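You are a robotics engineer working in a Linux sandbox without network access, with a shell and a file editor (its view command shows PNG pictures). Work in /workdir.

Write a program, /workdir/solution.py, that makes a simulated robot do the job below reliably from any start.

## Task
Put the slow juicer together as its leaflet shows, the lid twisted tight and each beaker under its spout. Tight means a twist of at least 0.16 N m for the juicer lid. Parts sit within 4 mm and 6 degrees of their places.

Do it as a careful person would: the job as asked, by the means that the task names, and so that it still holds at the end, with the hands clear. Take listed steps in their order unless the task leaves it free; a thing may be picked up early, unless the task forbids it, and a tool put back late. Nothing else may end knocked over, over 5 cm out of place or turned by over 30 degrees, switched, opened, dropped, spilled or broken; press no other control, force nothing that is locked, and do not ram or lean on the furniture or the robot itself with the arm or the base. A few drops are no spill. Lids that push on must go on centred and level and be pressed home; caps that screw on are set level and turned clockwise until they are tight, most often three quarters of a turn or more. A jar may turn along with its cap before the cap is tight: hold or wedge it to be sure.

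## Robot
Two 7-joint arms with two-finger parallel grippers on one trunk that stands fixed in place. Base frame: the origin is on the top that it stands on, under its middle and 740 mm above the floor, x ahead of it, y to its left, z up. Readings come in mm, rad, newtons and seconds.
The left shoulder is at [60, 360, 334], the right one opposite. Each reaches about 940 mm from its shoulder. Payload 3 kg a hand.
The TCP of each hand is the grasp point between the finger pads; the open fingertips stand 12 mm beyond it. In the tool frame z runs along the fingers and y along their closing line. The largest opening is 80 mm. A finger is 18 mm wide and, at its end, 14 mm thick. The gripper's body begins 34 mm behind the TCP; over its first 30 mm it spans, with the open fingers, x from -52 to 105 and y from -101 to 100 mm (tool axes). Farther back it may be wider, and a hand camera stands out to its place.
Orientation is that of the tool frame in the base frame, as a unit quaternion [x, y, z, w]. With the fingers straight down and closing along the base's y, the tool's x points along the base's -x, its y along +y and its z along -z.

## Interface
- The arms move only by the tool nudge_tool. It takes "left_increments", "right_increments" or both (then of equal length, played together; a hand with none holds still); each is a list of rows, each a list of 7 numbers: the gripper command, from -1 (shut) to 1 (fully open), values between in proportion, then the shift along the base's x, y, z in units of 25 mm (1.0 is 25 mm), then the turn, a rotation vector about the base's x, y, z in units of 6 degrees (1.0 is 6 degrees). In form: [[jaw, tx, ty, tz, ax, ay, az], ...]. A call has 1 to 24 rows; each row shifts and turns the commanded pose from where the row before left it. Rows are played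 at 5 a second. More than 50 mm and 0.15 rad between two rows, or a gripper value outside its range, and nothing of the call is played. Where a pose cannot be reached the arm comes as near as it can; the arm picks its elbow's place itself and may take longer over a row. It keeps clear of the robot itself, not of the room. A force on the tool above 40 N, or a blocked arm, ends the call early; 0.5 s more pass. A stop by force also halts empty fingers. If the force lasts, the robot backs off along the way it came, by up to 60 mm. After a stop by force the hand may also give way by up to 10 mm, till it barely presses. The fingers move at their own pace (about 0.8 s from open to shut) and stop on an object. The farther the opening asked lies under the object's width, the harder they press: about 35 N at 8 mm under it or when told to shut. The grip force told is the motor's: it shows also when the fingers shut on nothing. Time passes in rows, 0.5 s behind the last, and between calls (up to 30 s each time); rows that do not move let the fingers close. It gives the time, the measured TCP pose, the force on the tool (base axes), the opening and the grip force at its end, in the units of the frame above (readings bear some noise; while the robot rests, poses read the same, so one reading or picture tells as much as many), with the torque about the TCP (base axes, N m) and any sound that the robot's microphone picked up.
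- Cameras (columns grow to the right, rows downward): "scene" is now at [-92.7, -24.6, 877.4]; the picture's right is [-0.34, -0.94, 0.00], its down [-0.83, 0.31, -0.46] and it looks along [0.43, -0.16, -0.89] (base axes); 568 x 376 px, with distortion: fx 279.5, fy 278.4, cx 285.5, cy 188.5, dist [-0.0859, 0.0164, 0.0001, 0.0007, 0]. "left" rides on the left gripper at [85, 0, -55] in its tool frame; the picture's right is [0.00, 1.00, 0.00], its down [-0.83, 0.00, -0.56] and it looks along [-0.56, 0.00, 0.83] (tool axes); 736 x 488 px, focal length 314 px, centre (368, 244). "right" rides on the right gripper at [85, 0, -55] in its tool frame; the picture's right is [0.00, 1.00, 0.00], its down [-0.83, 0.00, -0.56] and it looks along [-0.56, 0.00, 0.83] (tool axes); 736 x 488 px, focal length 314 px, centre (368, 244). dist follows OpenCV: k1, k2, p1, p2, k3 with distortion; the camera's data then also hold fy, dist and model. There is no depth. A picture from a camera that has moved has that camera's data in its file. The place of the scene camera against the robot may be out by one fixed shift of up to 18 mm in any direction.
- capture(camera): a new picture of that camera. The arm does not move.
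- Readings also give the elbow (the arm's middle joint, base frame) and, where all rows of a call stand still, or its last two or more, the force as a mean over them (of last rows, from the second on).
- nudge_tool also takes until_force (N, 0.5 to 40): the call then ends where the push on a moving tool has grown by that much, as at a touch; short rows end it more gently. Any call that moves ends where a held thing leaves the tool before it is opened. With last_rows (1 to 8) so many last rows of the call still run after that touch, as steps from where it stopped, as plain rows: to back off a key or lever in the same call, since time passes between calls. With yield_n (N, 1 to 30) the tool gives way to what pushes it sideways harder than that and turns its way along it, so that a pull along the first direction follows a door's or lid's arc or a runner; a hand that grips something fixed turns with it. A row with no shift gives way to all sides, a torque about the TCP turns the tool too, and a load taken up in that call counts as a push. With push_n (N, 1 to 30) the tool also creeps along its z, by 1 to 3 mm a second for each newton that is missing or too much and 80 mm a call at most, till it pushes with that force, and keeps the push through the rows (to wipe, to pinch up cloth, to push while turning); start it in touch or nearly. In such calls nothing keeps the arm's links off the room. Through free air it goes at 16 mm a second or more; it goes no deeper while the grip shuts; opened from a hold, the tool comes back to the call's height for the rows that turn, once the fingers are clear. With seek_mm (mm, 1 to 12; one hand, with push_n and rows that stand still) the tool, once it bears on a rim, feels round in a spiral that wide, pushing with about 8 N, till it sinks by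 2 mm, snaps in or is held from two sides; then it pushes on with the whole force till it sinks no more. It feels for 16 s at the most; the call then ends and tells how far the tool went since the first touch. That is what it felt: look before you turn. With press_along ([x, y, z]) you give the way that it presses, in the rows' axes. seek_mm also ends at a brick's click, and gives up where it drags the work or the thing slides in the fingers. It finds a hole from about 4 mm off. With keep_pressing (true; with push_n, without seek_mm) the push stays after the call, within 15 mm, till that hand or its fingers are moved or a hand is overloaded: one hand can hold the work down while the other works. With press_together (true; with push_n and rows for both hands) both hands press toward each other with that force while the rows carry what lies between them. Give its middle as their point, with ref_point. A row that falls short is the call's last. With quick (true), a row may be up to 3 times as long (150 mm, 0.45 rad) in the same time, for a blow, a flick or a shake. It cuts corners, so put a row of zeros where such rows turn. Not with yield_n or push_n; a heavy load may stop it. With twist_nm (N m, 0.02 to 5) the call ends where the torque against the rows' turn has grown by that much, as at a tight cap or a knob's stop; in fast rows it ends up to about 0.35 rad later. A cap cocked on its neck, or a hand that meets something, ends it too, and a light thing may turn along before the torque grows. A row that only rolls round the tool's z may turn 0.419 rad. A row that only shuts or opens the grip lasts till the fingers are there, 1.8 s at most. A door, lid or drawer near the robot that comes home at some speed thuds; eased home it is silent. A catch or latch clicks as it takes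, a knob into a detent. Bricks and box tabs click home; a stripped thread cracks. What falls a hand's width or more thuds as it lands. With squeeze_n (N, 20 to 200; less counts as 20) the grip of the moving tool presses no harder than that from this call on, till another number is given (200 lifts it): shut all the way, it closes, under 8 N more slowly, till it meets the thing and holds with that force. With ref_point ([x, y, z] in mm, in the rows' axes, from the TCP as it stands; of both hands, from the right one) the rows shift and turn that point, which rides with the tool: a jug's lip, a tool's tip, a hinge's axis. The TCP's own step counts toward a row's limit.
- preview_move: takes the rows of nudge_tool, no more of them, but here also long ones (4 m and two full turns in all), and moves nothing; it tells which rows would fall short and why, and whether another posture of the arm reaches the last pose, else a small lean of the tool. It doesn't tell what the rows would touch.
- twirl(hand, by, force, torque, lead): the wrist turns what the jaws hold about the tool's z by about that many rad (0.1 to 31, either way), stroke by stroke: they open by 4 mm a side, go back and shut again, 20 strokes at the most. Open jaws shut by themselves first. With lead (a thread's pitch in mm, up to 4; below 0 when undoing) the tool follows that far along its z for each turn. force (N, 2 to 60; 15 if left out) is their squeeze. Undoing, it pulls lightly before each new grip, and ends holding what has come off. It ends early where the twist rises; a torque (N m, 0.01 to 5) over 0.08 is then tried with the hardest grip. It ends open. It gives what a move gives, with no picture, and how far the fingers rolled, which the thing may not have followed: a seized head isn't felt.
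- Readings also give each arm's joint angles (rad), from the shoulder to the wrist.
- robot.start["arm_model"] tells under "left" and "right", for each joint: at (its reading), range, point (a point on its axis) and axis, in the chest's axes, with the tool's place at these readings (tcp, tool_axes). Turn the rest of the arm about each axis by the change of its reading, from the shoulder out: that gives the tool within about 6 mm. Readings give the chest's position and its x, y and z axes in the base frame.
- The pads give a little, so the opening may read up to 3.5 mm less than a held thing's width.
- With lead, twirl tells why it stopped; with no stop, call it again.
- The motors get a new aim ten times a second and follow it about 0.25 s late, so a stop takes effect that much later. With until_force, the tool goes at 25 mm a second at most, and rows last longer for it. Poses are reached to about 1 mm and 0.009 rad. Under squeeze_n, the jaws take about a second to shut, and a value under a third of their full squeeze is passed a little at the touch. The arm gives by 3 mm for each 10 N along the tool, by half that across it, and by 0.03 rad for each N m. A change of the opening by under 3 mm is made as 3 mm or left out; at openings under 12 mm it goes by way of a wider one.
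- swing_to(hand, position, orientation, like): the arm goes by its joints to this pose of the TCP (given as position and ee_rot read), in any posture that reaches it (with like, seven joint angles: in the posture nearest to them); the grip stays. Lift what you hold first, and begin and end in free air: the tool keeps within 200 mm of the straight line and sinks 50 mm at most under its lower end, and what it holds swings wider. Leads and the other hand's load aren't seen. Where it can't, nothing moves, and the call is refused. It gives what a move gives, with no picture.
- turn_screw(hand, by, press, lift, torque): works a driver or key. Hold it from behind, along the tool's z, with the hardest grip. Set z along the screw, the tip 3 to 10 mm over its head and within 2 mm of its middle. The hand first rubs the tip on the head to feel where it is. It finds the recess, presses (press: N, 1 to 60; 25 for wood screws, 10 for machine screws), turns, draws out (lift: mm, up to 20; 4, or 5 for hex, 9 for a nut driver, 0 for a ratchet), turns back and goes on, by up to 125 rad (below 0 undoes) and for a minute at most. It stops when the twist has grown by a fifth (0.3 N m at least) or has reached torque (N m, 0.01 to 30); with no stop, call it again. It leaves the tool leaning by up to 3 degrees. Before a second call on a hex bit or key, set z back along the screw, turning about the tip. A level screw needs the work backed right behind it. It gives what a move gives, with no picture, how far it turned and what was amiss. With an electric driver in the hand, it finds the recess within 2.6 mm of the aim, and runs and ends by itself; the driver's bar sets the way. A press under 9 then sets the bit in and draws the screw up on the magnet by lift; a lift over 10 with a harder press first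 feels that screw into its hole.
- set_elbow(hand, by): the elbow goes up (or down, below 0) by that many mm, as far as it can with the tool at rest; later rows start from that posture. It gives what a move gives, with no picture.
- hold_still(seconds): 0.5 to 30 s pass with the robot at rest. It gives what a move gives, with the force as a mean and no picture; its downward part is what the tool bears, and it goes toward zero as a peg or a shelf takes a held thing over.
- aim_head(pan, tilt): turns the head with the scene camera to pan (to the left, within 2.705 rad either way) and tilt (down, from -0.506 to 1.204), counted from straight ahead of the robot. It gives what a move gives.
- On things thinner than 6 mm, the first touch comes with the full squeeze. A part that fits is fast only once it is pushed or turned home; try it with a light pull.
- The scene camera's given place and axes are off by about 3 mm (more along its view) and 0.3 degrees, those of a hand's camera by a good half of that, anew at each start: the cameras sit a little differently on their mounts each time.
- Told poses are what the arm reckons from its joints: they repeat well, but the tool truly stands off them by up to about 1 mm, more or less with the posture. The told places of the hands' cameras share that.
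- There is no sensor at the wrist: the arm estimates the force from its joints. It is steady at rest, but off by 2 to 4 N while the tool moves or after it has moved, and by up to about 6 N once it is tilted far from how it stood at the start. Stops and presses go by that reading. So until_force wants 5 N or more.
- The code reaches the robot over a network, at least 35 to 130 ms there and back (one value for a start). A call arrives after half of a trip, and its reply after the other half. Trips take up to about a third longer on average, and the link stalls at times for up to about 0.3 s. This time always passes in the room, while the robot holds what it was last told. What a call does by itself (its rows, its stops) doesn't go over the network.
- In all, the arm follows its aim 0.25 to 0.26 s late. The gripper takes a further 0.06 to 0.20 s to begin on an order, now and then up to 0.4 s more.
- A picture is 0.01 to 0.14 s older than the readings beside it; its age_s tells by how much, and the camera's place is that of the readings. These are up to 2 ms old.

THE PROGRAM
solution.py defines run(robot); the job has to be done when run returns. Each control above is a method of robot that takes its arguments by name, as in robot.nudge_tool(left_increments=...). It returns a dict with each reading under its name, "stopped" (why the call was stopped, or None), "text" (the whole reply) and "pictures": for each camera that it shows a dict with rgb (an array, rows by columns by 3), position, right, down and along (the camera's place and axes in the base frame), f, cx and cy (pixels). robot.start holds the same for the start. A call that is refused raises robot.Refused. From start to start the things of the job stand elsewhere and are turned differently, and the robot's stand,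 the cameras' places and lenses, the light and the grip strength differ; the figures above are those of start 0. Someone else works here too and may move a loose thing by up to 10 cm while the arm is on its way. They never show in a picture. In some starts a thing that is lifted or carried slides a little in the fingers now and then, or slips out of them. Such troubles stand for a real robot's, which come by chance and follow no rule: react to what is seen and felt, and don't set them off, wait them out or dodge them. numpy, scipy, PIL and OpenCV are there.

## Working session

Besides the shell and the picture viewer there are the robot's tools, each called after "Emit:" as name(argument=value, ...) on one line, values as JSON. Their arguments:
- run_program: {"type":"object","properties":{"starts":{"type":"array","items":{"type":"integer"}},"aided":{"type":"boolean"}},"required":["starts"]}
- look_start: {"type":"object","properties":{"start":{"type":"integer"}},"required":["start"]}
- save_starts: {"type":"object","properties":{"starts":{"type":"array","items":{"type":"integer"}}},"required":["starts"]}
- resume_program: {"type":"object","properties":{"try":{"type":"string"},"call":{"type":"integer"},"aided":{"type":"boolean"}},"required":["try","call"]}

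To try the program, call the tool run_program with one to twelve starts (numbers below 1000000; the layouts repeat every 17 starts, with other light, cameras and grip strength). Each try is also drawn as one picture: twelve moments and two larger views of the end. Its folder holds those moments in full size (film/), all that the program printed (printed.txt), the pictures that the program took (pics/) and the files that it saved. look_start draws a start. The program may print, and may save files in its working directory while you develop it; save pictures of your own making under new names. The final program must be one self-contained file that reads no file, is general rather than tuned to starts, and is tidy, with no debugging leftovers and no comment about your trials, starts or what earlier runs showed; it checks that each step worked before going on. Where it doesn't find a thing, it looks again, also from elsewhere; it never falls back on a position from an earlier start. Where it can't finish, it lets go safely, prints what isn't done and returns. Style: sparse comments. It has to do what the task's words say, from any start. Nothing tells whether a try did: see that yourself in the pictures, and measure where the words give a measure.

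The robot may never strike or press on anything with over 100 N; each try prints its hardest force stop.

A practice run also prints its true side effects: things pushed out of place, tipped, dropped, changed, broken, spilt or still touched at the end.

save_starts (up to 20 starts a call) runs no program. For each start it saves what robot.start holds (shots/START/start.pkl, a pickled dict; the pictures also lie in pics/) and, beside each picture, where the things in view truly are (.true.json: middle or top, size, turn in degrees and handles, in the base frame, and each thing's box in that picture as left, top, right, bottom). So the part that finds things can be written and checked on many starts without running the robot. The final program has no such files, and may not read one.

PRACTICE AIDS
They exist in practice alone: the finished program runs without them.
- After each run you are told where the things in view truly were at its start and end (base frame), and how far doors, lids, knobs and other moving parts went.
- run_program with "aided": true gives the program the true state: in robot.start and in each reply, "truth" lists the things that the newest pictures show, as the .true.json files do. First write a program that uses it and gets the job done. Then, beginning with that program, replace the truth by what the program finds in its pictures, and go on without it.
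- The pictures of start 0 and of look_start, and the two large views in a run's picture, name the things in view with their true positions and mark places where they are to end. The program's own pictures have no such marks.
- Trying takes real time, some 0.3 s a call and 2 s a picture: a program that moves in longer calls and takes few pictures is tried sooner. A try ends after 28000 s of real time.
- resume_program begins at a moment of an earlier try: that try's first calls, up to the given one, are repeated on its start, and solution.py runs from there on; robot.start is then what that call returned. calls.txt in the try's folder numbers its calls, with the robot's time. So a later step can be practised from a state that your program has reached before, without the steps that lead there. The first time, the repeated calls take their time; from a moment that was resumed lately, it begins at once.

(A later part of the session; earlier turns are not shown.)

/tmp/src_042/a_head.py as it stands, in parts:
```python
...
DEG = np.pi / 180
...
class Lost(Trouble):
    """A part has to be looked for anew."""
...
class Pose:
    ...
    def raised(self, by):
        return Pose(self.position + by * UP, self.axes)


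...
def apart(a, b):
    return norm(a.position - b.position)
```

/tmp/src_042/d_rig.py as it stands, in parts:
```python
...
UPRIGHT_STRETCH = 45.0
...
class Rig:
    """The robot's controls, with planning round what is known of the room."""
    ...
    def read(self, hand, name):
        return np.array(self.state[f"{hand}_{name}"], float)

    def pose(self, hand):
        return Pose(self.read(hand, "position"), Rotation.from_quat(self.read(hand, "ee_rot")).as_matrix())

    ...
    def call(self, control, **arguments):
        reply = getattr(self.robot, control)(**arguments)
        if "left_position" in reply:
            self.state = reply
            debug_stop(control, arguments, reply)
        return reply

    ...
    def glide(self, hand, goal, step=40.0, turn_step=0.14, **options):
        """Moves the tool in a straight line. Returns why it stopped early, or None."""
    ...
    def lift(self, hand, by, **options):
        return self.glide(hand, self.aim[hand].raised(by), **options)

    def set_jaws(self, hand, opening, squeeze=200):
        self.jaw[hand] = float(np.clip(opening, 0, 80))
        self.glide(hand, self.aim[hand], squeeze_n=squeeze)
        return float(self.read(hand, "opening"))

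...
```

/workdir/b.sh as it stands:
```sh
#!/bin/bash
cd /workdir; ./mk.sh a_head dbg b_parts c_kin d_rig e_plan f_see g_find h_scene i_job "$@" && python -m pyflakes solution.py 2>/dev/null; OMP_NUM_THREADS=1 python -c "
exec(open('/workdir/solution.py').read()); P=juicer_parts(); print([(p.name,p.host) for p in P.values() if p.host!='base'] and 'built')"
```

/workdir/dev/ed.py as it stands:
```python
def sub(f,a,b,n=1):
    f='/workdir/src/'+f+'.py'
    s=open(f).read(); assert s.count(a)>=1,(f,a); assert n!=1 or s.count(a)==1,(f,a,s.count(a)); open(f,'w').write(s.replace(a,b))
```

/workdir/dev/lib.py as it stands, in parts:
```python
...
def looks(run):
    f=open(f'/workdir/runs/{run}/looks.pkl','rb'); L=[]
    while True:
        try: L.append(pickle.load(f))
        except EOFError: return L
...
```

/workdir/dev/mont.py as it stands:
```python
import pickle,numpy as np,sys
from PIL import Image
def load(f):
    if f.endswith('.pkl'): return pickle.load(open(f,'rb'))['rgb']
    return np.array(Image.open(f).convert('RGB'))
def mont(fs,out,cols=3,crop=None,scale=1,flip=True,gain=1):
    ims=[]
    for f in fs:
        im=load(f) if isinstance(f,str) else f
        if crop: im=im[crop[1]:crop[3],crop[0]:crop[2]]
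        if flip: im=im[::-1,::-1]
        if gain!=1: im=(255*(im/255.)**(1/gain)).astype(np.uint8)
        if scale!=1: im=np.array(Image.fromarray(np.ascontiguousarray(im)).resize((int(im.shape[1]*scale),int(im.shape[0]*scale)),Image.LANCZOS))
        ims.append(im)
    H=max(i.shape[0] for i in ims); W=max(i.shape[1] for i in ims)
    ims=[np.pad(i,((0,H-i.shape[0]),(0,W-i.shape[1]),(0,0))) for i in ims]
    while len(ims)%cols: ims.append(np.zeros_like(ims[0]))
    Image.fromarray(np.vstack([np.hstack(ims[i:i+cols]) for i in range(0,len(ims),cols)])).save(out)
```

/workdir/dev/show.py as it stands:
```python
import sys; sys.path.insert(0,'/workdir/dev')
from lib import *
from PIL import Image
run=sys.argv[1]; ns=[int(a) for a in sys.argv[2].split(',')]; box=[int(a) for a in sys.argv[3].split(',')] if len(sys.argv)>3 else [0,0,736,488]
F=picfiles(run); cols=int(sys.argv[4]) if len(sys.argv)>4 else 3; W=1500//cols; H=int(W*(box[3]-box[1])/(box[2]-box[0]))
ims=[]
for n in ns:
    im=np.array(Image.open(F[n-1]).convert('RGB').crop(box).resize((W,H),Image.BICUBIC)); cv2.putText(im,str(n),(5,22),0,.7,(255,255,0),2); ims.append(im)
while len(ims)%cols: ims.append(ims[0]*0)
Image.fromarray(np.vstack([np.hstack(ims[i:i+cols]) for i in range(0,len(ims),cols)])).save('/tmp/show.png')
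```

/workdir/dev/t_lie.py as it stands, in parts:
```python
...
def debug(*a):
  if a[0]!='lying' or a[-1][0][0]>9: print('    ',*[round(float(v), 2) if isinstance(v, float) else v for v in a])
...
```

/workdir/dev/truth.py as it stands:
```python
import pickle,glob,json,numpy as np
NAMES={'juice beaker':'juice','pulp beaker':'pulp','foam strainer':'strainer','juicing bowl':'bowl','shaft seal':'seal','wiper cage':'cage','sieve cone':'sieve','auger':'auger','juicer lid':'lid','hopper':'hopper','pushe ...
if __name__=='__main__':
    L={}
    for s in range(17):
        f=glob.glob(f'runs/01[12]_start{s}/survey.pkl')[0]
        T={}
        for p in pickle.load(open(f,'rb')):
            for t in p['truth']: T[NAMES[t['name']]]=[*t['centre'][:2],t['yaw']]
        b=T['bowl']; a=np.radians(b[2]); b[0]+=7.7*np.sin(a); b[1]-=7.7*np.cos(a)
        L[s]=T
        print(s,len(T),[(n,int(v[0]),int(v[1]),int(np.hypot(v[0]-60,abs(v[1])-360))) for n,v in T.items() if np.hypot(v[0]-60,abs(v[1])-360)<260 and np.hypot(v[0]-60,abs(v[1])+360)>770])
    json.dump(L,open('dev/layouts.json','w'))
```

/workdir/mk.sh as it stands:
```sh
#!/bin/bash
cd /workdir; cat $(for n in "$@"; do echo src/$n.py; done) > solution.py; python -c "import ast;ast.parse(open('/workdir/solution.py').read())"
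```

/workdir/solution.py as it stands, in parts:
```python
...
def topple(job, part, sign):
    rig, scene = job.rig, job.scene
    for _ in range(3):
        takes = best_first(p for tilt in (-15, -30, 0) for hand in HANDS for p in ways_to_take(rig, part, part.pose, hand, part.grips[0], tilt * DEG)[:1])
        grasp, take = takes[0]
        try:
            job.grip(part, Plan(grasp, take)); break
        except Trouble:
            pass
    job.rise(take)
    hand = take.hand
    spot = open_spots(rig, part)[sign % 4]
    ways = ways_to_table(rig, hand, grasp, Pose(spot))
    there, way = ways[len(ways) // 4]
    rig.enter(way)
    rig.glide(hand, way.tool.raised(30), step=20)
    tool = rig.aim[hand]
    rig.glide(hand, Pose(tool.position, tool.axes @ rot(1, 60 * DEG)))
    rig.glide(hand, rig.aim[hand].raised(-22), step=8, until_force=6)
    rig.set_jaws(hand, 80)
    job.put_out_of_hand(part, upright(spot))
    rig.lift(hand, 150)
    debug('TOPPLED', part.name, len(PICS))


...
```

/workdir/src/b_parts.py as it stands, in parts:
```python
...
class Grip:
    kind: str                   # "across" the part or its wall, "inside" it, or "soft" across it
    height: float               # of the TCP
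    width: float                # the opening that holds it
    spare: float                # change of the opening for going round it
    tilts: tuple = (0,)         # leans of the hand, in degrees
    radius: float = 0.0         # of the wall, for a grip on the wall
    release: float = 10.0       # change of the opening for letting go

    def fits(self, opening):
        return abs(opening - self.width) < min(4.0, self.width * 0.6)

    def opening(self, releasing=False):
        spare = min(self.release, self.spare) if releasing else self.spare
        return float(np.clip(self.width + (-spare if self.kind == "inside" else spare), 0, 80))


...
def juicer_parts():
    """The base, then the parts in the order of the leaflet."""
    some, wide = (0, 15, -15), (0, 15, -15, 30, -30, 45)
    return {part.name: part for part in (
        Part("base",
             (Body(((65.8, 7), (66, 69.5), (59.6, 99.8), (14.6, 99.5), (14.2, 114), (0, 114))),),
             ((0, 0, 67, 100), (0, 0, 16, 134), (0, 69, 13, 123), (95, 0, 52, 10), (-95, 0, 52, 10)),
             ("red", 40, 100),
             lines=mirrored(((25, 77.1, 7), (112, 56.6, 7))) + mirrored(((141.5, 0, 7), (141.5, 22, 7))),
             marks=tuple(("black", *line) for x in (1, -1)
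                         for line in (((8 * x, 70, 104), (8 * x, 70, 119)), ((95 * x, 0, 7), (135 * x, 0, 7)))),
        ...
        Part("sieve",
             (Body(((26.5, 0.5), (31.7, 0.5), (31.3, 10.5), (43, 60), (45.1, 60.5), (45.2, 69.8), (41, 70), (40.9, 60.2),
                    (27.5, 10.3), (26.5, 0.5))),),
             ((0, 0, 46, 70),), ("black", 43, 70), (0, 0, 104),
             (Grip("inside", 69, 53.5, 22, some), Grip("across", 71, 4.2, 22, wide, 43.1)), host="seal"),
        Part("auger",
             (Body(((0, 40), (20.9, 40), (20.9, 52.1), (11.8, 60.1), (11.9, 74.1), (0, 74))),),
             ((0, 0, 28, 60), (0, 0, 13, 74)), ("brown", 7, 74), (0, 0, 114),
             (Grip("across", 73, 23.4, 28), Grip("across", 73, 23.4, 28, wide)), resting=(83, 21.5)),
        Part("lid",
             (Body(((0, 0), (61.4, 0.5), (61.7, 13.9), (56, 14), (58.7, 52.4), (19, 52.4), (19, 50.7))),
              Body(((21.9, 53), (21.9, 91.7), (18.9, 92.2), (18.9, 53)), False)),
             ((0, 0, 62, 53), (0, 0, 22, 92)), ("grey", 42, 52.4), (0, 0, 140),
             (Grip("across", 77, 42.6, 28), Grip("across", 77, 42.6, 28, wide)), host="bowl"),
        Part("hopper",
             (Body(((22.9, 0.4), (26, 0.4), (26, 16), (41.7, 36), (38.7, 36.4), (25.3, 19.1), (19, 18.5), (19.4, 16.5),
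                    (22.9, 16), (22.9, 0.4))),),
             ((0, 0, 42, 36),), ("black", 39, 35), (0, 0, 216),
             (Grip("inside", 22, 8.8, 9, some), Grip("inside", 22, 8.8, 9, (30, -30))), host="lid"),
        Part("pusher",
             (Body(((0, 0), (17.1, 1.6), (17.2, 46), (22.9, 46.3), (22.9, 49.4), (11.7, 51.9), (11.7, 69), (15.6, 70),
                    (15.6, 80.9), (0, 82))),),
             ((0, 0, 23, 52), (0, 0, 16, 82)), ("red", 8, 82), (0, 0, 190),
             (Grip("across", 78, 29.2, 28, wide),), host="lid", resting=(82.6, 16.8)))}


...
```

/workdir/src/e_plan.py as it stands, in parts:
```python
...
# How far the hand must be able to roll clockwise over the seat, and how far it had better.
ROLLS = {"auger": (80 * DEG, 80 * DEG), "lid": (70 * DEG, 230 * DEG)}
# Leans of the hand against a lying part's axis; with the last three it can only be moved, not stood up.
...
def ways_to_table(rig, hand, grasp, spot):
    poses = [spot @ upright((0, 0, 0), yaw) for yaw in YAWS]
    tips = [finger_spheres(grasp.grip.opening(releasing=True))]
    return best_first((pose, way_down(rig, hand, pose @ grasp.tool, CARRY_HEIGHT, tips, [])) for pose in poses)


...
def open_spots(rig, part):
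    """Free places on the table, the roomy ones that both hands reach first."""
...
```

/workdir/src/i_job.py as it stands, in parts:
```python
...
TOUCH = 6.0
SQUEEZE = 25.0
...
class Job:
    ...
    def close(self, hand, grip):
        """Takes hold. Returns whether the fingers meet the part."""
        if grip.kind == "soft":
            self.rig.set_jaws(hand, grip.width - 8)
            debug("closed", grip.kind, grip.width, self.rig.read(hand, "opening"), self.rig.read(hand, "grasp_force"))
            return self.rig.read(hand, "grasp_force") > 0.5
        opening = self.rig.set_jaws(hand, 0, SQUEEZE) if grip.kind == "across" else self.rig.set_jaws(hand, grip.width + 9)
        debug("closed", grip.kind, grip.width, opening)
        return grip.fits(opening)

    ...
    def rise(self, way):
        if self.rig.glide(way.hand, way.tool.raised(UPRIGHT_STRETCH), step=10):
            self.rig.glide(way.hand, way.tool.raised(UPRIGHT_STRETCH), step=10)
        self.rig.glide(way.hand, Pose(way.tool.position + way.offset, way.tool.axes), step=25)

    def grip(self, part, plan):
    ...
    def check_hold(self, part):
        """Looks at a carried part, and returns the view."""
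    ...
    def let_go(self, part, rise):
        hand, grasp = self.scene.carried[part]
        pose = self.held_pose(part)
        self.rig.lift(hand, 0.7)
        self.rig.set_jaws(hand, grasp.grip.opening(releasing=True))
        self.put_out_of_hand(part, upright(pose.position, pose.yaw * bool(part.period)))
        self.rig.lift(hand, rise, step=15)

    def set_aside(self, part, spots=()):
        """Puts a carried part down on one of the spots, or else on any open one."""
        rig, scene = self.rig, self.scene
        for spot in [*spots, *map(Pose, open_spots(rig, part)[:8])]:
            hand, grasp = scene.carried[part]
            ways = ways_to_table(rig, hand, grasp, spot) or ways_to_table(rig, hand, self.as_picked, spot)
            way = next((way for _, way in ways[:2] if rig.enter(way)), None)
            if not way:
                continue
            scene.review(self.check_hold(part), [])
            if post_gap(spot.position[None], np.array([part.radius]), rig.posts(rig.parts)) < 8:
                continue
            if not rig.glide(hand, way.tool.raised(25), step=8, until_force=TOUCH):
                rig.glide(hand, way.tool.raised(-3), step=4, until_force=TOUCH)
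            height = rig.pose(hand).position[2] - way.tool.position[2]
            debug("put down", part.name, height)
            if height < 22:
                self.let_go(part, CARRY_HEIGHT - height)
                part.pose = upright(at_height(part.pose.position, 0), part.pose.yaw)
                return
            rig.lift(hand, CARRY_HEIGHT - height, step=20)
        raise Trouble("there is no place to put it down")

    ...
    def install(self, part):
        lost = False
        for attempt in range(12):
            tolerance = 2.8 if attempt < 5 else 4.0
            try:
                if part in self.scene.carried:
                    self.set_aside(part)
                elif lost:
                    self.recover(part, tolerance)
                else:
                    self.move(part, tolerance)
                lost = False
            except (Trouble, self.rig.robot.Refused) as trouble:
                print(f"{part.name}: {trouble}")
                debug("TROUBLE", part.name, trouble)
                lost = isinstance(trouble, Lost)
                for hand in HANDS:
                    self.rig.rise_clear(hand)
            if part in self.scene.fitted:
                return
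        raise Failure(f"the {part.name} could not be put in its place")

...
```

```bash
cd /workdir && grep -v "stays\|seated\|twist\|lowered\|survey\|spot base" runs/044_start0/debug.txt | cut -c1-170 | head -190
```

```text
  14 calibrated base err [ 0.2 -0.1  0. ] yaw 0.03 4 [ 1.3 -1.5  3.8 -0.1 -0.  -0.1]
  18 calibrated base err [0.2 0.2 0. ] yaw -0.06 4 [-1.1 -0.3  0.3 -0.1  0.1 -0.2]
  19 spot juice err [-0.1 -0.3  0. ] 0.48
  20 spot juice err [-0.  -0.5  0. ] 0.48
  21 stands juice err [-0.1 -0.6  0. ] 0.47
closed across 58.5 58.5
harness juice IndexError('list index out of range')
  22 hold juice err [ 0.1 -0.3  0.1] 0.44 [ 0.6 -0.1 -0.1]
put down juice -0.1
PLAN juice left 0 0.0 0.77 [  0.   0. 140.] None 145.1
  23 spot juice err [ 0.1 -0.5 -0. ] 0.43
  24 spot juice err [ 0.1 -0.8 -0. ] 0.47
  25 stands juice err [ 0.  -0.4 -0. ] 0.46
closed across 58.5 58.5
  26 hold juice err [-0.1 -0.1 -0.3] 0.44 [ 0.3 -0.  -0.1]
  27 hold juice err [-0.4 -0.3  0.4] 0.47 [-0.7 -0.3 -0. ]
  28 hold juice err [-1.  -0.6 -0.4] 0.62 [-0.1 -0.1  0.2]
base hardly shows
PLACE juice [-0.3  0.   0. ] 0.0 0.0 off ('truly', array([-0.,  1.,  0.]), -157.0)
  30 spot pulp err [ 0.3 -0.2  0. ] 0.76
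  31 spot pulp err [ 0.6 -0.7 -0. ] 0.77
  32 stands pulp err [ 0.4 -0.4 -0. ] 0.53
closed across 58.5 59.1
TOPPLED pulp 32
PLAN pulp left 0 0.0 1.5 [  0.   0. 140.] None 223.5
MOVED pulp [390. 320.   0.] [391. 266.   0.] 0.65
  33 spot pulp err [ 0.7  0.4 -0. ] 0.65
TROUBLE pulp it has been moved
PLAN pulp left 0 0.0 1.15 [  0.   0. 140.] None 233.0
  34 spot pulp err [0.6 0.2 0. ] 0.61
  35 spot pulp err [ 0.4 -0.  -0. ] 0.66
  36 stands pulp err [ 0.3 -0.  -0. ] 0.61
closed across 58.5 58.8
  37 hold pulp err [0.2 0.1 0.3] 0.58 [1.  0.1 0.2]
  38 hold pulp err [0.  0.  0.2] 0.73 [-0.4  0.   0.6]
  39 hold pulp err [ 0.4 -0.1 -0.6] 0.71 [ 0.5 -0.  -1. ]
base hardly shows
PLACE pulp [-0.1  0.6  0. ] 0.0 0.0 off ('truly', array([0., 1., 0.]), 122.0)
PLAN strainer right 1 -30.0 3.15 [  0.   0. 140.] [240. -10.   0.] 268.0
  41 spot strainer err [-0.1  0.3  0. ] 0.83
  42 spot strainer err [ 0.4 -0.2 -0. ] 0.81
  43 stands strainer err [ 2.  -1.2 -0. ] 0.51
closed across 7.6 8.7
  44 hold strainer err [ 1.5 -0.8 -0.6] tilt 1 0.61 [ 0.1  2.6 -0. ]
  45 hold strainer err [-2.6  0.1  0.4] tilt 1 0.56 [-0.5  0.4  0.1]
put down strainer 0.17
PLAN strainer left 0 0.0 0.93 [  0.   0. 140.] None 315.2
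  46 spot strainer err [ 0.1  0.5 -0. ] 0.81
  47 spot strainer err [-0.   0.4 -0. ] 0.84
  48 stands strainer err [-0.6  0.3 -0. ] 0.77
closed across 58.8 58.8
  49 hold strainer err [-0.4 -0.5 -0.5] 0.69 [ 0.7 -0.1 -0.1]
  50 hold strainer err [-0.5  0.  -0.9] 0.68 [-0.3  0.2 -0.4]
  51 hold strainer err [-0.7  0.3 -0.5] lean 0.29 0.67 [-0.4  0.1 -0.2]
PLACE strainer [0.2 0.4 0. ] 0.0 0.0 off ('truly', array([-0.,  1.,  0.]), 38.0)
PLAN bowl left 0 0.0 0.66 [  0.   0. 140.] None 366.5
  53 spot bowl err [ 0.3 -0.3 -0. ] yaw 0.41 0.57
  54 spot bowl err [-0.2 -0.1 -0. ] yaw 0.22 0.51
  55 stands bowl err [ 0.1 -0.7 -0. ] yaw 0.22 0.41
closed across 3.2 3.4
STOP nudge_tool {} [[-1.0, 0.0, 0.0, 0.9500011416103388, 0.0, 0.0, 0.0]] stopped in row 3 (left hand): the held thing left the tool; the commanded pose is now the measure
SLIP bowl 0.0 27.4 [374.5 112.  114.3] ('truly', array([-298.5,   17.3, -100. ]), 4.0)
TROUBLE bowl it slipped out of the fingers
offer bowl False [376.2 113.6  -0. ] -86.18 0.49
  58 found bowl err [-0.1  0.2 -0. ] yaw -0.18 False
PLAN bowl left 0 0.0 0.66 [  0.   0. 140.] None 396.0
  59 spot bowl err [ 0.1 -0.1 -0. ] yaw -0.07 0.56
  60 spot bowl err [-0.1 -0.1 -0. ] yaw -0.29 0.5
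  61 stands bowl err [ 0.2  0.2 -0. ] yaw -0.29 0.4
closed across 3.2 3.4
  62 hold bowl err [-0.5 -0.8 -0.6] yaw 0.49 0.41 [-0.2  0.3 -0.5]
  63 hold bowl err [-0.2 -0.1 -0.6] yaw 0.22 0.4 [ 0.1  0.4 -0.2]
  64 hold bowl err [-1.1  0.  -0.4] yaw 0.13 0.42 [-0.6 -0.   0.3]
PLACE bowl [ 0.4  1.  -0. ] 0.0 -0.26 off ('truly', array([0. , 1.3, 0. ]), 0.0)
PLAN seal left 1 -15.0 1.05 [  0.   0. 140.] [420.  50.   0.] 438.5
  66 spot seal err [-0.9  0.5 -0.5] 0.96
  67 spot seal err [-1.  -0.2 -0.5] 0.93
stopped on the way down [ 0.2 -0.1  2.8]
  68 spot seal err [-1.2  0.1 -0.5] 0.75
stopped on the way down [ 0.3 -0.3  2.3]
  69 spot seal err [-1.2 -0.4 -0.5] 0.75
  70 stands seal err [-0.7 -0.7 -0.5] 0.75
closed across 7 9.0
  71 hold seal err [-0.3 -1.2  0.2] tilt 5 lean 3.63 0.67 [ 0.2 -0.3  0.9]
  72 hold seal err [-0.8 -1.3  0.1] tilt 2 lean 1.73 0.73 [-1.7 -0.7 -0.9]
  72 spot auger err [ 1.4  1.3 -0. ] 0.14
put down seal 1.19
PLAN seal left 0 0.0 0.82 [  0.   0. 140.] None 482.7
  73 spot seal err [-0.   0.4 -0.5] 0.92
  74 spot seal err [ 0.1  0.5 -0.5] 0.91
  75 stands seal err [ 0.2  0.6 -0.5] 0.79
closed soft 49.4 40.3 2.2
  76 hold seal err [ 0.5 -1.1  0.1] 0.54 [ 0.1 -0.8 -0.4]
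  77 hold seal err [-0.2 -0.7 -0.2] 0.59 [-0.3 -0.4  0. ]
  78 hold seal err [-0.1 -1.  -0.1] 0.59 [ 0.3 -0.1  0. ]
PLACE seal [-1.  -0.7 -0. ] 0.0 0.0 off ('truly', array([-1. ,  0. ,  0.5]), 150.0)
PLAN cage right 0 0.0 0.96 [  0.   0. 140.] None 521.2
  80 spot cage err [ 0.4 -0.1  0. ] yaw 0.24 0.73
  81 spot cage err [ 0.4 -0.3 -0. ] yaw 0.28 0.71
  82 stands cage err [ 0.8 -0.5 -0. ] yaw 0.28 0.67
closed inside 70.5 70.3
  83 hold cage err [ 0.3 -0.5 -0.6] yaw 0.39 0.66 [-0.8  0.4 -0.3]
  84 hold cage err [-0.   0.1  0. ] yaw 0.24 0.67 [0.2 0.1 0.7]
  85 hold cage err [ 0.2 -0.1 -0.8] yaw 0.25 0.67 [-0.   0.3 -0.5]
PLACE cage [ 0.1  1.3 -0. ] 0.0 0.1 off ('truly', array([0., 2., 0.]), 180.0)
PLAN sieve left 0 -15.0 3.26 [  0.   0. 140.] None 567.5
  87 spot sieve err [ 0.1 -0.5 -0. ] 0.74
  88 spot sieve err [-0.4 -1.1 -0. ] 0.69
  89 stands sieve err [-0.1 -0.8 -0. ] 0.61
closed inside 53.5 53.8
  90 hold sieve err [-1.  -0.7 -0. ] 0.6 [ 0.2 -0.6 -0. ]
  91 hold sieve err [ 0.2 -0.9 -0.7] 0.6 [-0.2  0.1 -0.2]
  92 hold sieve err [-0.7 -1.   0. ] 0.58 [-0.1  0.1  0.2]
PLACE sieve [ 0.3 -0.5 -0. ] 0.0 0.0 off ('truly', array([0., 0., 0.]), -38.0)
harness auger IndexError('list index out of range')
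PLAN auger right 1 45.0 2.02 [  0.   0. 140.] [420.  50.   0.] 616.6
  94 spot auger err [ 0.8  1.2 -0. ] 0.66
  95 spot auger err [0.6 0.7 0. ] 0.63
  96 stands auger err [0.5 0.5 0. ] 0.62
closed across 23.4 23.2
  97 hold auger err [ 0.8  3.1 -5.3] lean 2.56 0.54 [ 0.7  2.8 -4.9]
refused right [-0.9 -0.6 -0.5  2.9 -0.1  1.5  0.3] [-0.3 -0.8 -0.2  2.1 -0.   1.9  0.1] [ 269.7 -524.2  557.3]
STOP swing_to {'hand': 'right', 'position': [196.94841614850677, -580.5996210649657, 371.90187822021215], 'like': [-0.634948691400087, -0.6707309479324359, -0.37694462418
swing stopped right [-0.939, -0.576, -0.524, 2.904, -0.068, 1.52, 0.323] [-0.634948691400087, -0.6707309479324359, -0.37694462418683916, 2.5130822821396483, -0.0525196315
TROUBLE auger a swing of the right arm stopped (right hand): the held thing left the tool; the commanded pose is now the measured one
SLIP auger 0.0 19.1 [419.9  49.9 140. ] ('truly', array([ 374.,  187., -125.]), 105.0)
TROUBLE auger it slipped out of the fingers
offer auger True [ 546.9 -558.5   -0. ] 97.56 0.39
  115 found auger err [ 0.9  0.5 11. ] yaw 82.56 tilt 83 True
PLAN auger right 0 -21.0 2.93 [  0.   0. 140.] [390.  80.   0.] 769.7
  116 spot auger err [ 1.1  0.1 11. ] yaw 83.55 tilt 83 0.61
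MOVED pusher [ 300.3 -712.7   -0. ] [ 339.6 -767.5    0. ] 0.5
  116 spot pusher err [ 2.1  2.  -0. ] 0.5
TROUBLE auger something near it has been moved
PLAN auger right 0 -21.0 3.19 [  0.   0. 140.] [390.  80.   0.] 782.0
  117 spot auger err [ 1.1 -0.  11. ] yaw 83.56 tilt 83 0.6
  118 spot auger err [ 0.4  0.4 11. ] yaw 82.76 tilt 83 0.67
  119 stands auger err [ 0.4  0.9 11. ] yaw 82.76 tilt 83 0.82
closed across 23.4 23.0
STOP nudge_tool {} [[-1.0, 0.0, 0.0, 0.36, 0.0, 0.0, 0.0]] stopped in row 5 (right hand): the held thing left the tool; the commanded pose is now the measured one 796.1
SLIP auger 0.0 11.2 [ 547.6 -558.7  138.7] ('truly', array([ 368.,  186., -125.]), 96.0)
TROUBLE auger it slipped out of the fingers
offer auger True [ 545.8 -553.1   -0. ] 91.48 0.34
  122 found auger err [ 0.8 -0.1 11. ] yaw 85.48 tilt 83 True
PLAN auger right 0 -21.0 3.26 [  0.   0. 140.] [390.  80.   0.] 807.5
  123 spot auger err [ 1.1 -0.1 11. ] yaw 86.57 tilt 83 0.64
  124 spot auger err [ 0.4  0.1 11. ] yaw 85.66 tilt 83 0.67
  125 stands auger err [ 0.3  0.5 11. ] yaw 85.66 tilt 83 0.92
closed across 23.4 23.5
  126 hold auger err [ 0.6  0.3 10.5] yaw 85.7 tilt 83 0.68 [0.5 0.1 0.3]
  127 hold auger err [-1.5 -2.   1.2] tilt 3 lean 3.49 0.75 [-1.8 -4.4  1.4]
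put down auger 0.96
PLAN auger left 0 0.0 0.6 [  0.   0. 140.] None 853.8
  128 spot auger err [0.3 0.1 0. ] 0.45
  129 spot auger err [0.4 0.3 0. ] 0.57
  130 stands auger err [0.4 0.4 0. ] 0.56
closed across 23.4 23.5
  131 hold auger err [ 0.3 -0.2 -0.4] 0.38 [-0.5 -0.5  0.1]
  132 hold auger err [ 0.4  0.3 -0.1] 0.37 [-0.   0.2 -0.1]
  133 hold auger err [0.8 3.5 0.6] lean 2.99 0.37 [0.9 3.6 1.1]
PLACE auger [ 0.4 -0.2  0. ] 0.0 0.0 off ('truly', array([0., 0., 0.]), -179.0)
PLAN lid right 0 0.0 0.38 [  0.   0. 140.] None 922.8
  135 spot lid err [-0.  -0.1 -0. ] 0.75
  136 spot lid err [ 0.1  0.1 -0. ] 0.69
  137 stands lid err [-0.4  0.2 -0. ] 0.58
closed across 42.6 43.7
  138 hold lid err [ 0.4 -0.3 -0.5] 0.53 [ 0.  -0.3 -0.1]
  139 hold lid err [-0.3 -0.4  0.3] 0.49 [-0.   0.5  0. ]
  140 hold lid err [ 0.1 -0.2 -0.4] 0.5 [ 0.3 -0.2 -0.2]
  141 hold lid err [-0.6  0.3 -0.6] tilt 1 0.46 [-0.9  0.3  0.4]
  142 hold lid err [-0.6  0.6 -1.3] tilt 1 0.48 [ 0.2  0.1 -1.2]
PLACE lid [-1.  -1.1 -0. ] 0.0 0.0 tight ('truly', array([-1., -1.,  0.]), -134.0)
PLAN hopper right 0 0.0 0.66 [  0.   0. 140.] None 1021.8
  144 spot hopper err [ 0.  -0.4  0. ] 0.8
  145 spot hopper err [-0.2 -0.4 -0. ] 0.68
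  146 stands hopper err [-0.4 -0.6 -0. ] 0.69
closed inside 8.8 8.7
  147 hold hopper err [-0.3 -0.2  0.2] 0.59 [ 0.6 -0.7 -0.2]
  148 hold hopper err [-0.3 -0.4 -0.4] 0.58 [ 0.4 -0.8  0.1]
  149 hold hopper err [ 0.2 -0.   0. ] 0.57 [-0.2  0.5 -0.1]
PLACE hopper [-0.8 -0.6 -0. ] 0.0 0.0 tight ('truly', array([-1.,  0.,  0.]), -142.0)
harness pusher IndexError('list index out of range')
TROUBLE pusher no grip on it is clear
offer pusher False [ 336.1 -772.2   -0. ] 0.0 0.69
  152 found pusher err [ 0.1  0.8 -0. ] False
TROUBLE pusher no grip on it is clear
offer pusher False [ 336.1 -772.2   -0. ] -0.0 0.7
  154 found pusher err [ 0.1  0.8 -0. ] False
TROUBLE pusher no grip on it is clear
offer pusher False [ 336.3 -772.3   -0. ] 0.0 0.7
```

```bash
cd /workdir && python - <<'E'
exec(open('/workdir/dev/lib.py').read())
import re
L=looks('044_start0'); last=None
for i,l in enumerate(L):
    for t in l['truth']:
        if t['name']=='pusher' and (i>85 and i<120 or last!=t['centre']): print(i+1,l['time'],t['centre'],t['yaw'],t['tilt']); last=t['centre']
n=0
for f in sorted(glob.glob('/workdir/runs/0[34][0-9]_*/debug.txt')):
    if f.split('/')[3]<'036': continue
    for l in open(f):
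        if ' hold ' in l:
            n+=1
            d=np.array(re.findall(r'\[([^\]]*)\]',l)[-1].split(),float)
            if abs(d[2])>2.4: print(f.split('/')[3],l.strip())
        if l.startswith('SLIP'): print(f.split('/')[3],l.strip()[:80])
print(n)
E
grep -n "left the tool" runs/0[34]*/calls.txt | head
```

```text
6 24.5 [299.0, -714.0, 41.0] -171.0 0
93 615.6 [299.0, -714.0, 41.0] -171.0 0
94 628.6 [299.0, -714.0, 41.0] -171.0 0
95 633.5 [299.0, -714.0, 41.0] -171.0 0
96 636.2 [299.0, -714.0, 41.0] -171.0 0
97 641.3 [299.0, -714.0, 41.0] -171.0 0
98 648.3 [336.0, -773.0, 41.0] 142.0 0
102 674.6 [336.0, -773.0, 41.0] 142.0 0
103 678.8 [336.0, -773.0, 41.0] 142.0 0
104 690.1 [336.0, -773.0, 41.0] 142.0 0
105 701.5 [336.0, -773.0, 41.0] 142.0 0
106 709.6 [336.0, -773.0, 41.0] 142.0 0
107 714.1 [336.0, -773.0, 41.0] 142.0 0
108 721.7 [336.0, -773.0, 41.0] 142.0 0
109 725.5 [336.0, -773.0, 41.0] 142.0 0
110 731.6 [336.0, -773.0, 41.0] 142.0 0
115 769.7 [336.0, -773.0, 41.0] 142.0 0
116 782.0 [336.0, -773.0, 41.0] 142.0 0
117 784.5 [336.0, -773.0, 41.0] 142.0 0
118 789.4 [336.0, -773.0, 41.0] 142.0 0
119 792.0 [336.0, -773.0, 41.0] 142.0 0
120 799.2 [336.0, -773.0, 41.0] 142.0 0
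038_start1 42 hold strainer err [ 1.4  1.1 -1.1] tilt 2 lean 2.46 0.68 [ 0.3  0.9 -4.1]
038_start1 48 hold bowl err [ 0.4 -1.1 -1.7] yaw -1.04 lean 2.15 0.37 [ 2.6 -1.2 -2.5]
038_start5 58 hold seal err [-0.  -0.4 -1.3] tilt 4 lean 3.05 0.61 [-0.8  0.6 -2.9]
038_start5 60 hold seal err [ 0.2  0.5 -1. ] tilt 1 0.57 [ 0.5  0.4 -2.6]
038_start7 53 hold seal err [ 2.4  2.3 74.5] 0.13 [ 2.6  2.4 -5.8]
039_start8 72 hold auger err [-1.1 -1.7 -0.7] tilt 4 0.29 [-1.3  0.6 -4. ]
041_start11 52 hold seal err [-5.7  1.4 -3.4] tilt 20 lean 14.71 0.24 [-2.6 -0.8 -5.7]
041_start11 52 hold seal err [-8.6  7.6 -5.1] tilt 20 lean 14.67 0.27 [-5.5  5.4 -7.5]
041_start11 58 hold seal err [-3.   0.6 71.7] tilt 11 0.1 [-2.   0.9 -4.7]
041_start11 58 hold seal err [-3.2 18.5 67. ] tilt 11 lean 36.34 0.04 [-2.1 18.8 -9.3]
041_start11 SLIP seal 41.7 2.1 [ 269.  -146.3  184.8] ('truly', array([-1. , -0.1,  4.5]), -
041_start11 78 hold auger err [-0.5  1.2 -0. ] tilt 3 0.53 [ 1.1 -0.1 -5.3]
041_start22 79 hold auger err [-0.2 -0.9  0.1] lean 0.3 0.45 [ 0.1  0.1 -6.8]
041_start26 SLIP auger 0.8 0.1 [ 184.1 -275.9  139.8] ('truly', array([ 334., -115., -125.])
044_start0 SLIP bowl 0.0 27.4 [374.5 112.  114.3] ('truly', array([-298.5,   17.3, -100. ])
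044_start0 97 hold auger err [ 0.8  3.1 -5.3] lean 2.56 0.54 [ 0.7  2.8 -4.9]
044_start0 SLIP auger 0.0 19.1 [419.9  49.9 140. ] ('truly', array([ 374.,  187., -125.]), 
044_start0 SLIP auger 0.0 11.2 [ 547.6 -558.7  138.7] ('truly', array([ 368.,  186., -125.]
954
```

```bash
cd /workdir && grep -n "63[5-9]\.\|64[0-9]\." runs/044_start0/calls.txt | cut -c1-260 | head -20; python dev/show.py 044_start0 96,97,98,119,126,127 0,0,736,488 3
```

```text
410:410 636.2 s nudge_tool
411:411 636.3 s capture
412:412 638.2 s nudge_tool
413:413 639.9 s nudge_tool
414:414 641.3 s nudge_tool
415:415 641.5 s capture
416:416 643.4 s swing_to
417:417 645.6 s swing_to
418:418 648.3 s swing_to
419:419 648.5 s preview_move
420:420 648.6 s capture
```

View /tmp/show.png

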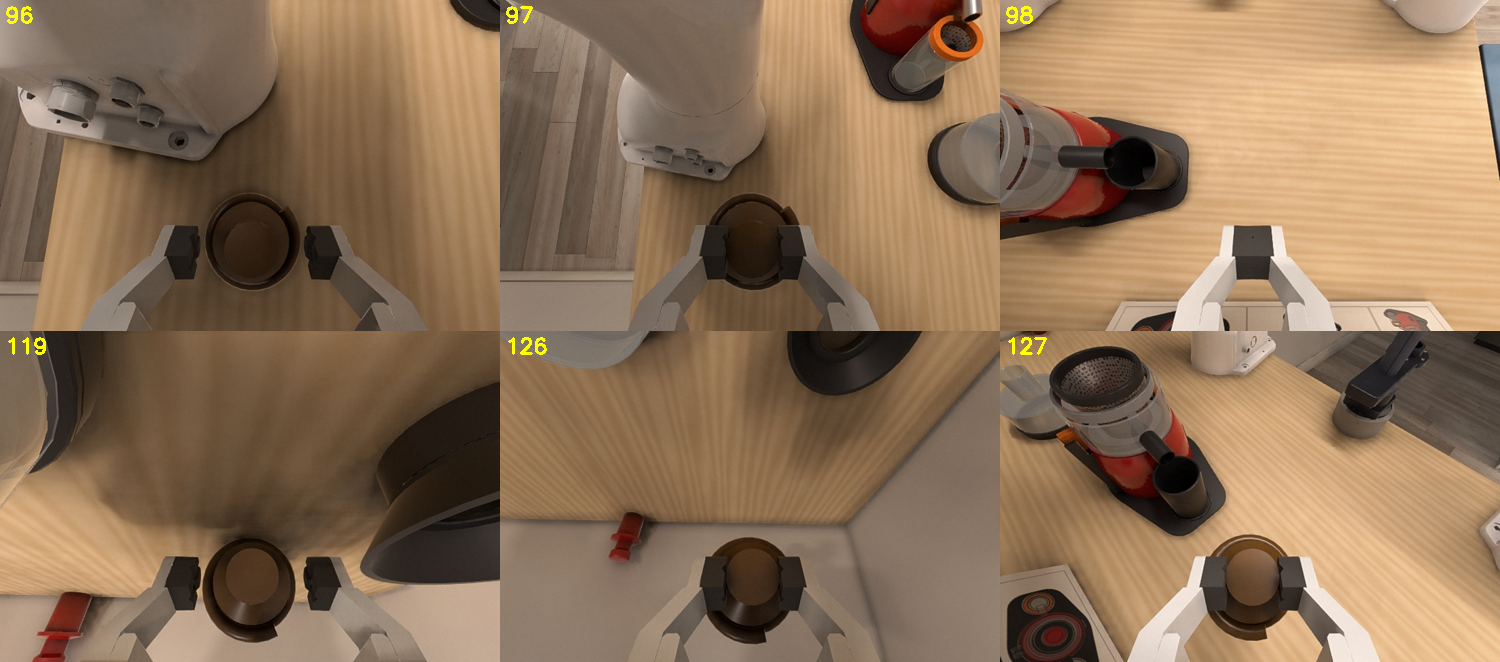

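```bash
cd /workdir && grep -n "39[5-9]\.\|40[0-4]\." runs/041_start26/calls.txt | head -12; grep -n -B4 "79 hold auger" runs/041_start22/debug.txt; python - <<'E'
exec(open('/workdir/dev/lib.py').read())
L=looks('041_start22')
for n in (77,78,79): print(n,L[n-1]['time'])
E
grep -n "4[4-9][0-9]\.. s capture" runs/041_start22/calls.txt | head -20
```

```text
269:269 395.1 s nudge_tool
270:270 395.2 s capture
271:271 397.8 s nudge_tool
272:272 397.9 s capture
273:273 399.7 s nudge_tool
274:274 401.4 s nudge_tool
275:275 402.8 s nudge_tool
276:276 402.9 s capture
277:277 404.9 s swing_to
133-  76 spot auger err [ 0.3 -0.2  0. ] 0.69
134-  77 stands auger err [-0.1 -0.1  0. ] 0.59
135-closed across 23.4 23.1
136-  78 hold auger err [-0.1 -0.2 -0. ] 0.51 [ 0.3 -0.2 -0. ]
137:  79 hold auger err [-0.2 -0.9  0.1] lean 0.3 0.45 [ 0.1  0.1 -6.8]
77 499.6
78 505.5
79 508.3
296:296 447.7 s capture
298:298 452.4 s capture
300:300 455.1 s capture
304:304 463.9 s capture
309:309 469.7 s capture
311:311 471.5 s capture
319:319 482.3 s capture
326:326 492.6 s capture
328:328 497.1 s capture
330:330 499.7 s capture
```

```bash
cd /workdir && cp src/x_t.py src/x_topple.py && cat > src/x_t.py <<'E'


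def run(robot):
    rig = Rig(robot, [])
    hand = "left"
    rig.state = robot.hold_still(seconds=0.5); rig.aim[hand] = rig.pose(hand)
    print('empty', rig.read(hand, 'force'))
    for squeeze in (25, 200):
        print('closed', rig.set_jaws(hand, 0, squeeze), rig.read(hand, 'grasp_force'))
        for k in range(2):
            print(rig.lift(hand, 8, step=10), rig.read(hand, 'opening'), rig.read(hand, 'grasp_force'))
        rig.call('hold_still', seconds=2)
        print('force', rig.read(hand, 'force'), [(t['centre'], t['tilt']) for t in robot.capture(camera=hand)['truth'] if t['name'] == 'auger'])
        rig.lift(hand, -16, step=10)
        rig.set_jaws(hand, 50)
        rig.call('hold_still', seconds=2)
        print('empty', rig.read(hand, 'force'))
E
./b.sh x_t
```

```text
built
```

Emit:
resume_program(try="041_start26", call=272, aided=true)

```text
start 26: the program ran to its end; ended at 420 s after 17 calls; force stops 0; side effects: none; picture: runs/045_start26/film.png
truly, at the start (base frame, mm): juicer base middle [372.0, 15.0, 67.0], turned -90.0 degrees; juice beaker middle [453.0, 451.0, 38.0], turned -166.0 degrees; foam strainer middle [252.0, 244.0, 12.0], turned -64.0 degrees; pulp beaker middle [298.0, 500.0, 40.0], turned 53.0 degrees; shaft seal middle [191.0, 65.0, 5.0], turned 130.0 degrees; wiper cage middle [285.0, 364.0, 29.0], turned -80.0 degrees; pusher middle [334.0, -416.0, 41.0], turned 32.0 degrees; sieve cone middle [175.0, -60.0, 35.0], turned -168.0 degrees; auger middle [183.0, -276.0, 37.0], turned 20.0 degrees; juicing bowl middle [457.0, 280.0, 25.0], turned -90.0 degrees; hopper middle [277.0, -259.0, 18.0], turned 2.0 degrees; juicer lid middle [600.0, -23.0, 46.0], turned 73.0 degrees; juicer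 leaflet middle [636.0, 285.0, 133.0], turned -90.0 degrees
truly, at the end (base frame, mm): juicer base middle [372.0, 15.0, 67.0], turned -90.0 degrees; juice beaker middle [373.0, -87.0, 45.0], turned -46.0 degrees; foam strainer middle [373.0, -87.0, 79.0], turned -63.0 degrees; pulp beaker middle [372.0, 117.0, 47.0], turned 112.0 degrees; shaft seal middle [372.0, 14.0, 109.0], turned -6.0 degrees; wiper cage middle [372.0, 15.0, 133.0], turned 90.0 degrees; pusher middle [334.0, -416.0, 41.0], turned 32.0 degrees; sieve cone middle [372.0, 14.0, 139.0], turned -105.0 degrees; auger middle [183.0, -275.0, 37.0], turned 20.0 degrees; juicing bowl middle [380.0, 15.0, 125.0], turned -90.0 degrees; hopper middle [277.0, -259.0, 18.0], turned 2.0 degrees; juicer lid middle [600.0, -23.0, 46.0], turned 73.0 degrees
empty [ 0.5 -0.9  0.2]
closed 23.2 24.2
None 23.2 24.3
None 23.2 23.5
force [ 1.4 -0.6 -2.5] [([183.0, -276.0, 52.0], 0)]
empty [ 1.2 -0.8  0.6]
closed 23.2 30.6
None 23.2 31.2
None 23.2 31.1
force [-0.3 -1.2 -3.3] [([183.0, -276.0, 53.0], 0)]
empty [ 0.6 -0.3  0.4]
```

```bash
cd /workdir && python - <<'E'
exec(open('/workdir/dev/ed.py').read())
sub('b_parts','''# "across" the part or its wall, "inside" it, or "soft" across it''','''# "across" the part or its wall, "inside" it, "soft" across it, or on a solid "knob"''')
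sub('b_parts','(0, 15, -15, 30, -30, 45)','(0, 15, -15, 30, -30, 45, -45)')
sub('b_parts','(Grip("across", 73, 23.4, 28), Grip("across", 73, 23.4, 28, wide))','(Grip("knob", 73, 23.4, 28), Grip("knob", 73, 23.4, 28, wide))')
sub('b_parts','Grip("across", 78, 29.2, 28, wide)','Grip("knob", 78, 29.2, 28, wide)')
sub('i_job','''        opening = self.rig.set_jaws(hand, 0, SQUEEZE) if grip.kind == "across" else self.rig.set_jaws(hand, grip.width + 9)
''','''        opening = self.rig.set_jaws(hand, grip.width + 9 if grip.kind == "inside" else 0, SQUEEZE if grip.kind == "across" else 200)
''')
sub('i_job','''        self.check_hold(part)
        if plan.stands_it_up:''','''        self.check_hold(part)
        if plan.grasp.grip.kind == "knob" and apart(self.scene.carried[part][1].tool, plan.grasp.tool) > 4.5:
            self.put_back(part, plan.take)
            raise Lost("it slid in the fingers")
        if plan.stands_it_up:''')
sub('i_job','''    def set_aside(self, part, spots=()):''','''    def put_back(self, part, way):
        self.rig.glide(way.hand, way.tool.raised(UPRIGHT_STRETCH), step=25)
        self.rig.glide(way.hand, way.tool, step=4, until_force=TOUCH)
        self.let_go(part, 0)
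        self.rise(way)

    def set_aside(self, part, spots=()):''')
sub('i_job','''                if part in self.scene.carried:
                    self.set_aside(part)
                elif lost:''','''                if part in self.scene.carried:
                    self.check_hold(part)
                    self.set_aside(part)
                elif lost:''')
s=open('/workdir/src/x_topple.py').read()
s=s.replace('''    spot = open_spots(rig, part)[sign % 4]
    ways = ways_to_table(rig, hand, grasp, Pose(spot))
''','''    spots = open_spots(rig, part)[:8]
    for spot in spots[sign % 4:] + spots:
        ways = ways_to_table(rig, hand, grasp, Pose(spot))
        if ways: break
''').replace('60 * DEG','70 * DEG').replace('-22','-30')
open('/workdir/src/x_topple.py','w').write(s)
E
./b.sh x_topple; cat dev/t_plan.py
```

```text
built
exec(open('dev/lib.py').read())
SIDE=[-794,-546,-594,-692,-694,-542,-792,-794,-694,-594,-794,-794,-796,-794,-594,-794,-694]
class R:
    start={f'{h}_{k}':v for h in HANDS for k,v in {'position':[0,0,0],'ee_rot':[0,1,0,0],'joint angles':PARKED,'opening':80}.items()}
def setup(s):
    parts=juicer_parts(); L=LAY[str(s)]
    for n,p in parts.items(): p.pose=upright((*L[n][:2],0),L[n][2]*DEG)
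    rig=Rig(R,list(parts.values())); lf=L['leaflet']
    rig.room=Room(745,SIDE[s],SIDE[s]+1220,((lf[1]-216,lf[1]+216,lf[0]-98),(SIDE[s]+1220,3000,530)))
    return rig,parts
if __name__=='__main__':
  for s in map(int,sys.argv[1:]):
    rig,parts=setup(s); stack=[parts['base']]; txt=''; t0=time.time()
    for n,p in list(parts.items())[1:]:
        seat=parts['base'].pose@upright(p.seat)
        for k in range(2):
            pl=plan_move(rig,p,seat,stack)
            if pl is None: txt+=f' {n}:NONE{p.pose.position[:2]}'; break
            tilt=np.degrees(np.arcsin(-pl.grasp.tool.axes[2,0]))
            if pl.spot is None:
                old=p.pose; p.pose=None; put=ways_to_seat(rig,p,pl.take.hand,pl.grasp,seat,stack)[0][1]; p.pose=old
                if pl.take.cost+put.cost>5 or abs(tilt)>1 or k: txt+=f' {n}:{pl.take.hand[0]}{-tilt:.0f}/{pl.take.cost:.1f}/{put.cost:.1f}'
                break
            txt+=f' {n}:RELAY g{p.grips.index(pl.grasp.grip)} {pl.take.hand[0]}{-tilt:.0f}/{pl.take.cost:.1f}{pl.take.offset[:2].round()}{p.pose.position[:2]}>{pl.spot.position[:2]}'; p.pose=pl.spot
        p.pose=seat; stack.append(p)
    print(s,f'{time.time()-t0:.0f}s',txt,flush=True)
```

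Emit:
run_program(starts=[5,9], aided=true)

```text
start 5: the program ran to its end; ended at 844 s after 560 calls; force stops 0; side effects: none; picture: runs/046_start5/film.png
truly, at the start (base frame, mm): juicer base middle [209.0, 66.0, 67.0], turned 92.0 degrees; juice beaker middle [445.0, 549.0, 38.0], turned 173.0 degrees; foam strainer middle [443.0, 188.0, 12.0], turned 83.0 degrees; pulp beaker middle [256.0, 574.0, 40.0], turned 10.0 degrees; shaft seal middle [527.0, -16.0, 5.0], turned 169.0 degrees; wiper cage middle [220.0, 322.0, 29.0], turned -96.0 degrees; pusher middle [518.0, -246.0, 41.0], turned -9.0 degrees; sieve cone middle [334.0, -194.0, 35.0], turned -108.0 degrees; auger middle [625.0, 29.0, 37.0], turned 108.0 degrees; juicing bowl middle [432.0, 367.0, 25.0], turned -86.0 degrees; hopper middle [356.0, -384.0, 18.0], turned -98.0 degrees; juicer lid middle [402.0, 54.0, 46.0], turned -170.0 degrees; juicer leaflet middle [624.0, 312.0, 133.0], turned -90.0 degrees
truly, at the end (base frame, mm): juicer base middle [209.0, 66.0, 67.0], turned 92.0 degrees; juice beaker middle [204.0, 168.0, 45.0], turned -158.0 degrees; foam strainer middle [205.0, 168.0, 79.0], turned -50.0 degrees; pulp beaker middle [214.0, -35.0, 47.0], turned -168.0 degrees; shaft seal middle [208.0, 67.0, 109.0], turned -70.0 degrees; wiper cage middle [208.0, 67.0, 133.0], turned -89.0 degrees; pusher middle [457.0, -40.0, 23.0], turned -74.0 degrees; sieve cone middle [207.0, 66.0, 139.0], turned 62.0 degrees; auger middle [209.0, 67.0, 151.0], turned 32.0 degrees; juicing bowl middle [200.0, 65.0, 125.0], turned 91.0 degrees; hopper middle [208.0, 66.0, 234.0], turned 101.0 degrees; juicer lid middle [208.0, 66.0, 186.0], turned 101.0 degrees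; juicer leaflet middle [624.0, 312.0, 133.0], turned -90.0 degrees
pulp: it has been moved
auger: it is not where it was seen
pusher: the right arm found no way to its rest
pusher: the right arm found no way to its rest
pusher: the right arm found no way to its rest
pusher: the right arm found no way to its rest
pusher: the right arm found no way to its rest
pusher: the right arm found no way to its rest
pusher: the right arm found no way to its rest
pusher: the right arm found no way to its rest
pusher: the right arm found no way to its rest
pusher: the right arm found no way to its rest
pusher: the right arm found no way to its rest
pusher: the right arm found no way to its rest
stopped: the pusher could not be put in its place
not in place: pusher

start 9: the program ran to its end; ended at 750 s after 499 calls; force stops 0; side effects: none; picture: runs/046_start9/film.png
truly, at the start (base frame, mm): juicer base middle [372.0, 15.0, 67.0], turned -90.0 degrees; juice beaker middle [453.0, 451.0, 38.0], turned -166.0 degrees; foam strainer middle [252.0, 244.0, 12.0], turned -64.0 degrees; pulp beaker middle [298.0, 500.0, 40.0], turned 53.0 degrees; shaft seal middle [191.0, 65.0, 5.0], turned 130.0 degrees; wiper cage middle [285.0, 364.0, 29.0], turned -80.0 degrees; pusher middle [334.0, -416.0, 41.0], turned 32.0 degrees; sieve cone middle [175.0, -60.0, 35.0], turned -168.0 degrees; auger middle [183.0, -276.0, 37.0], turned 20.0 degrees; juicing bowl middle [457.0, 280.0, 25.0], turned -90.0 degrees; hopper middle [277.0, -259.0, 18.0], turned 2.0 degrees; juicer lid middle [600.0, -23.0, 46.0], turned 73.0 degrees; juicer leaflet middle [636.0, 285.0, 133.0], turned -90.0 degrees
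truly, at the end (base frame, mm): juicer base middle [372.0, 15.0, 67.0], turned -90.0 degrees; juice beaker middle [373.0, -86.0, 45.0], turned 166.0 degrees; foam strainer middle [373.0, -87.0, 79.0], turned -49.0 degrees; pulp beaker middle [371.0, 118.0, 47.0], turned 79.0 degrees; shaft seal middle [372.0, 15.0, 109.0], turned -6.0 degrees; wiper cage middle [373.0, 15.0, 133.0], turned 90.0 degrees; pusher middle [334.0, -416.0, 41.0], turned 32.0 degrees; sieve cone middle [373.0, 16.0, 139.0], turned -107.0 degrees; auger middle [177.0, -93.0, 26.0], turned 85.0 degrees; juicing bowl middle [380.0, 15.0, 125.0], turned -90.0 degrees; hopper middle [277.0, -259.0, 18.0], turned 2.0 degrees; juicer lid middle [600.0, -23.0, 46.0], turned 73.0 degrees
juice: it has been moved
pulp: it is not where it was seen
auger: it is not where it was seen
auger: it is not where it was seen
auger: it is not where it was seen
auger: it slid in the fingers
auger: it is not where it was seen
auger: it is not where it was seen
stopped: the auger could not be put in its place
not in place: auger, lid, hopper, pusher
```

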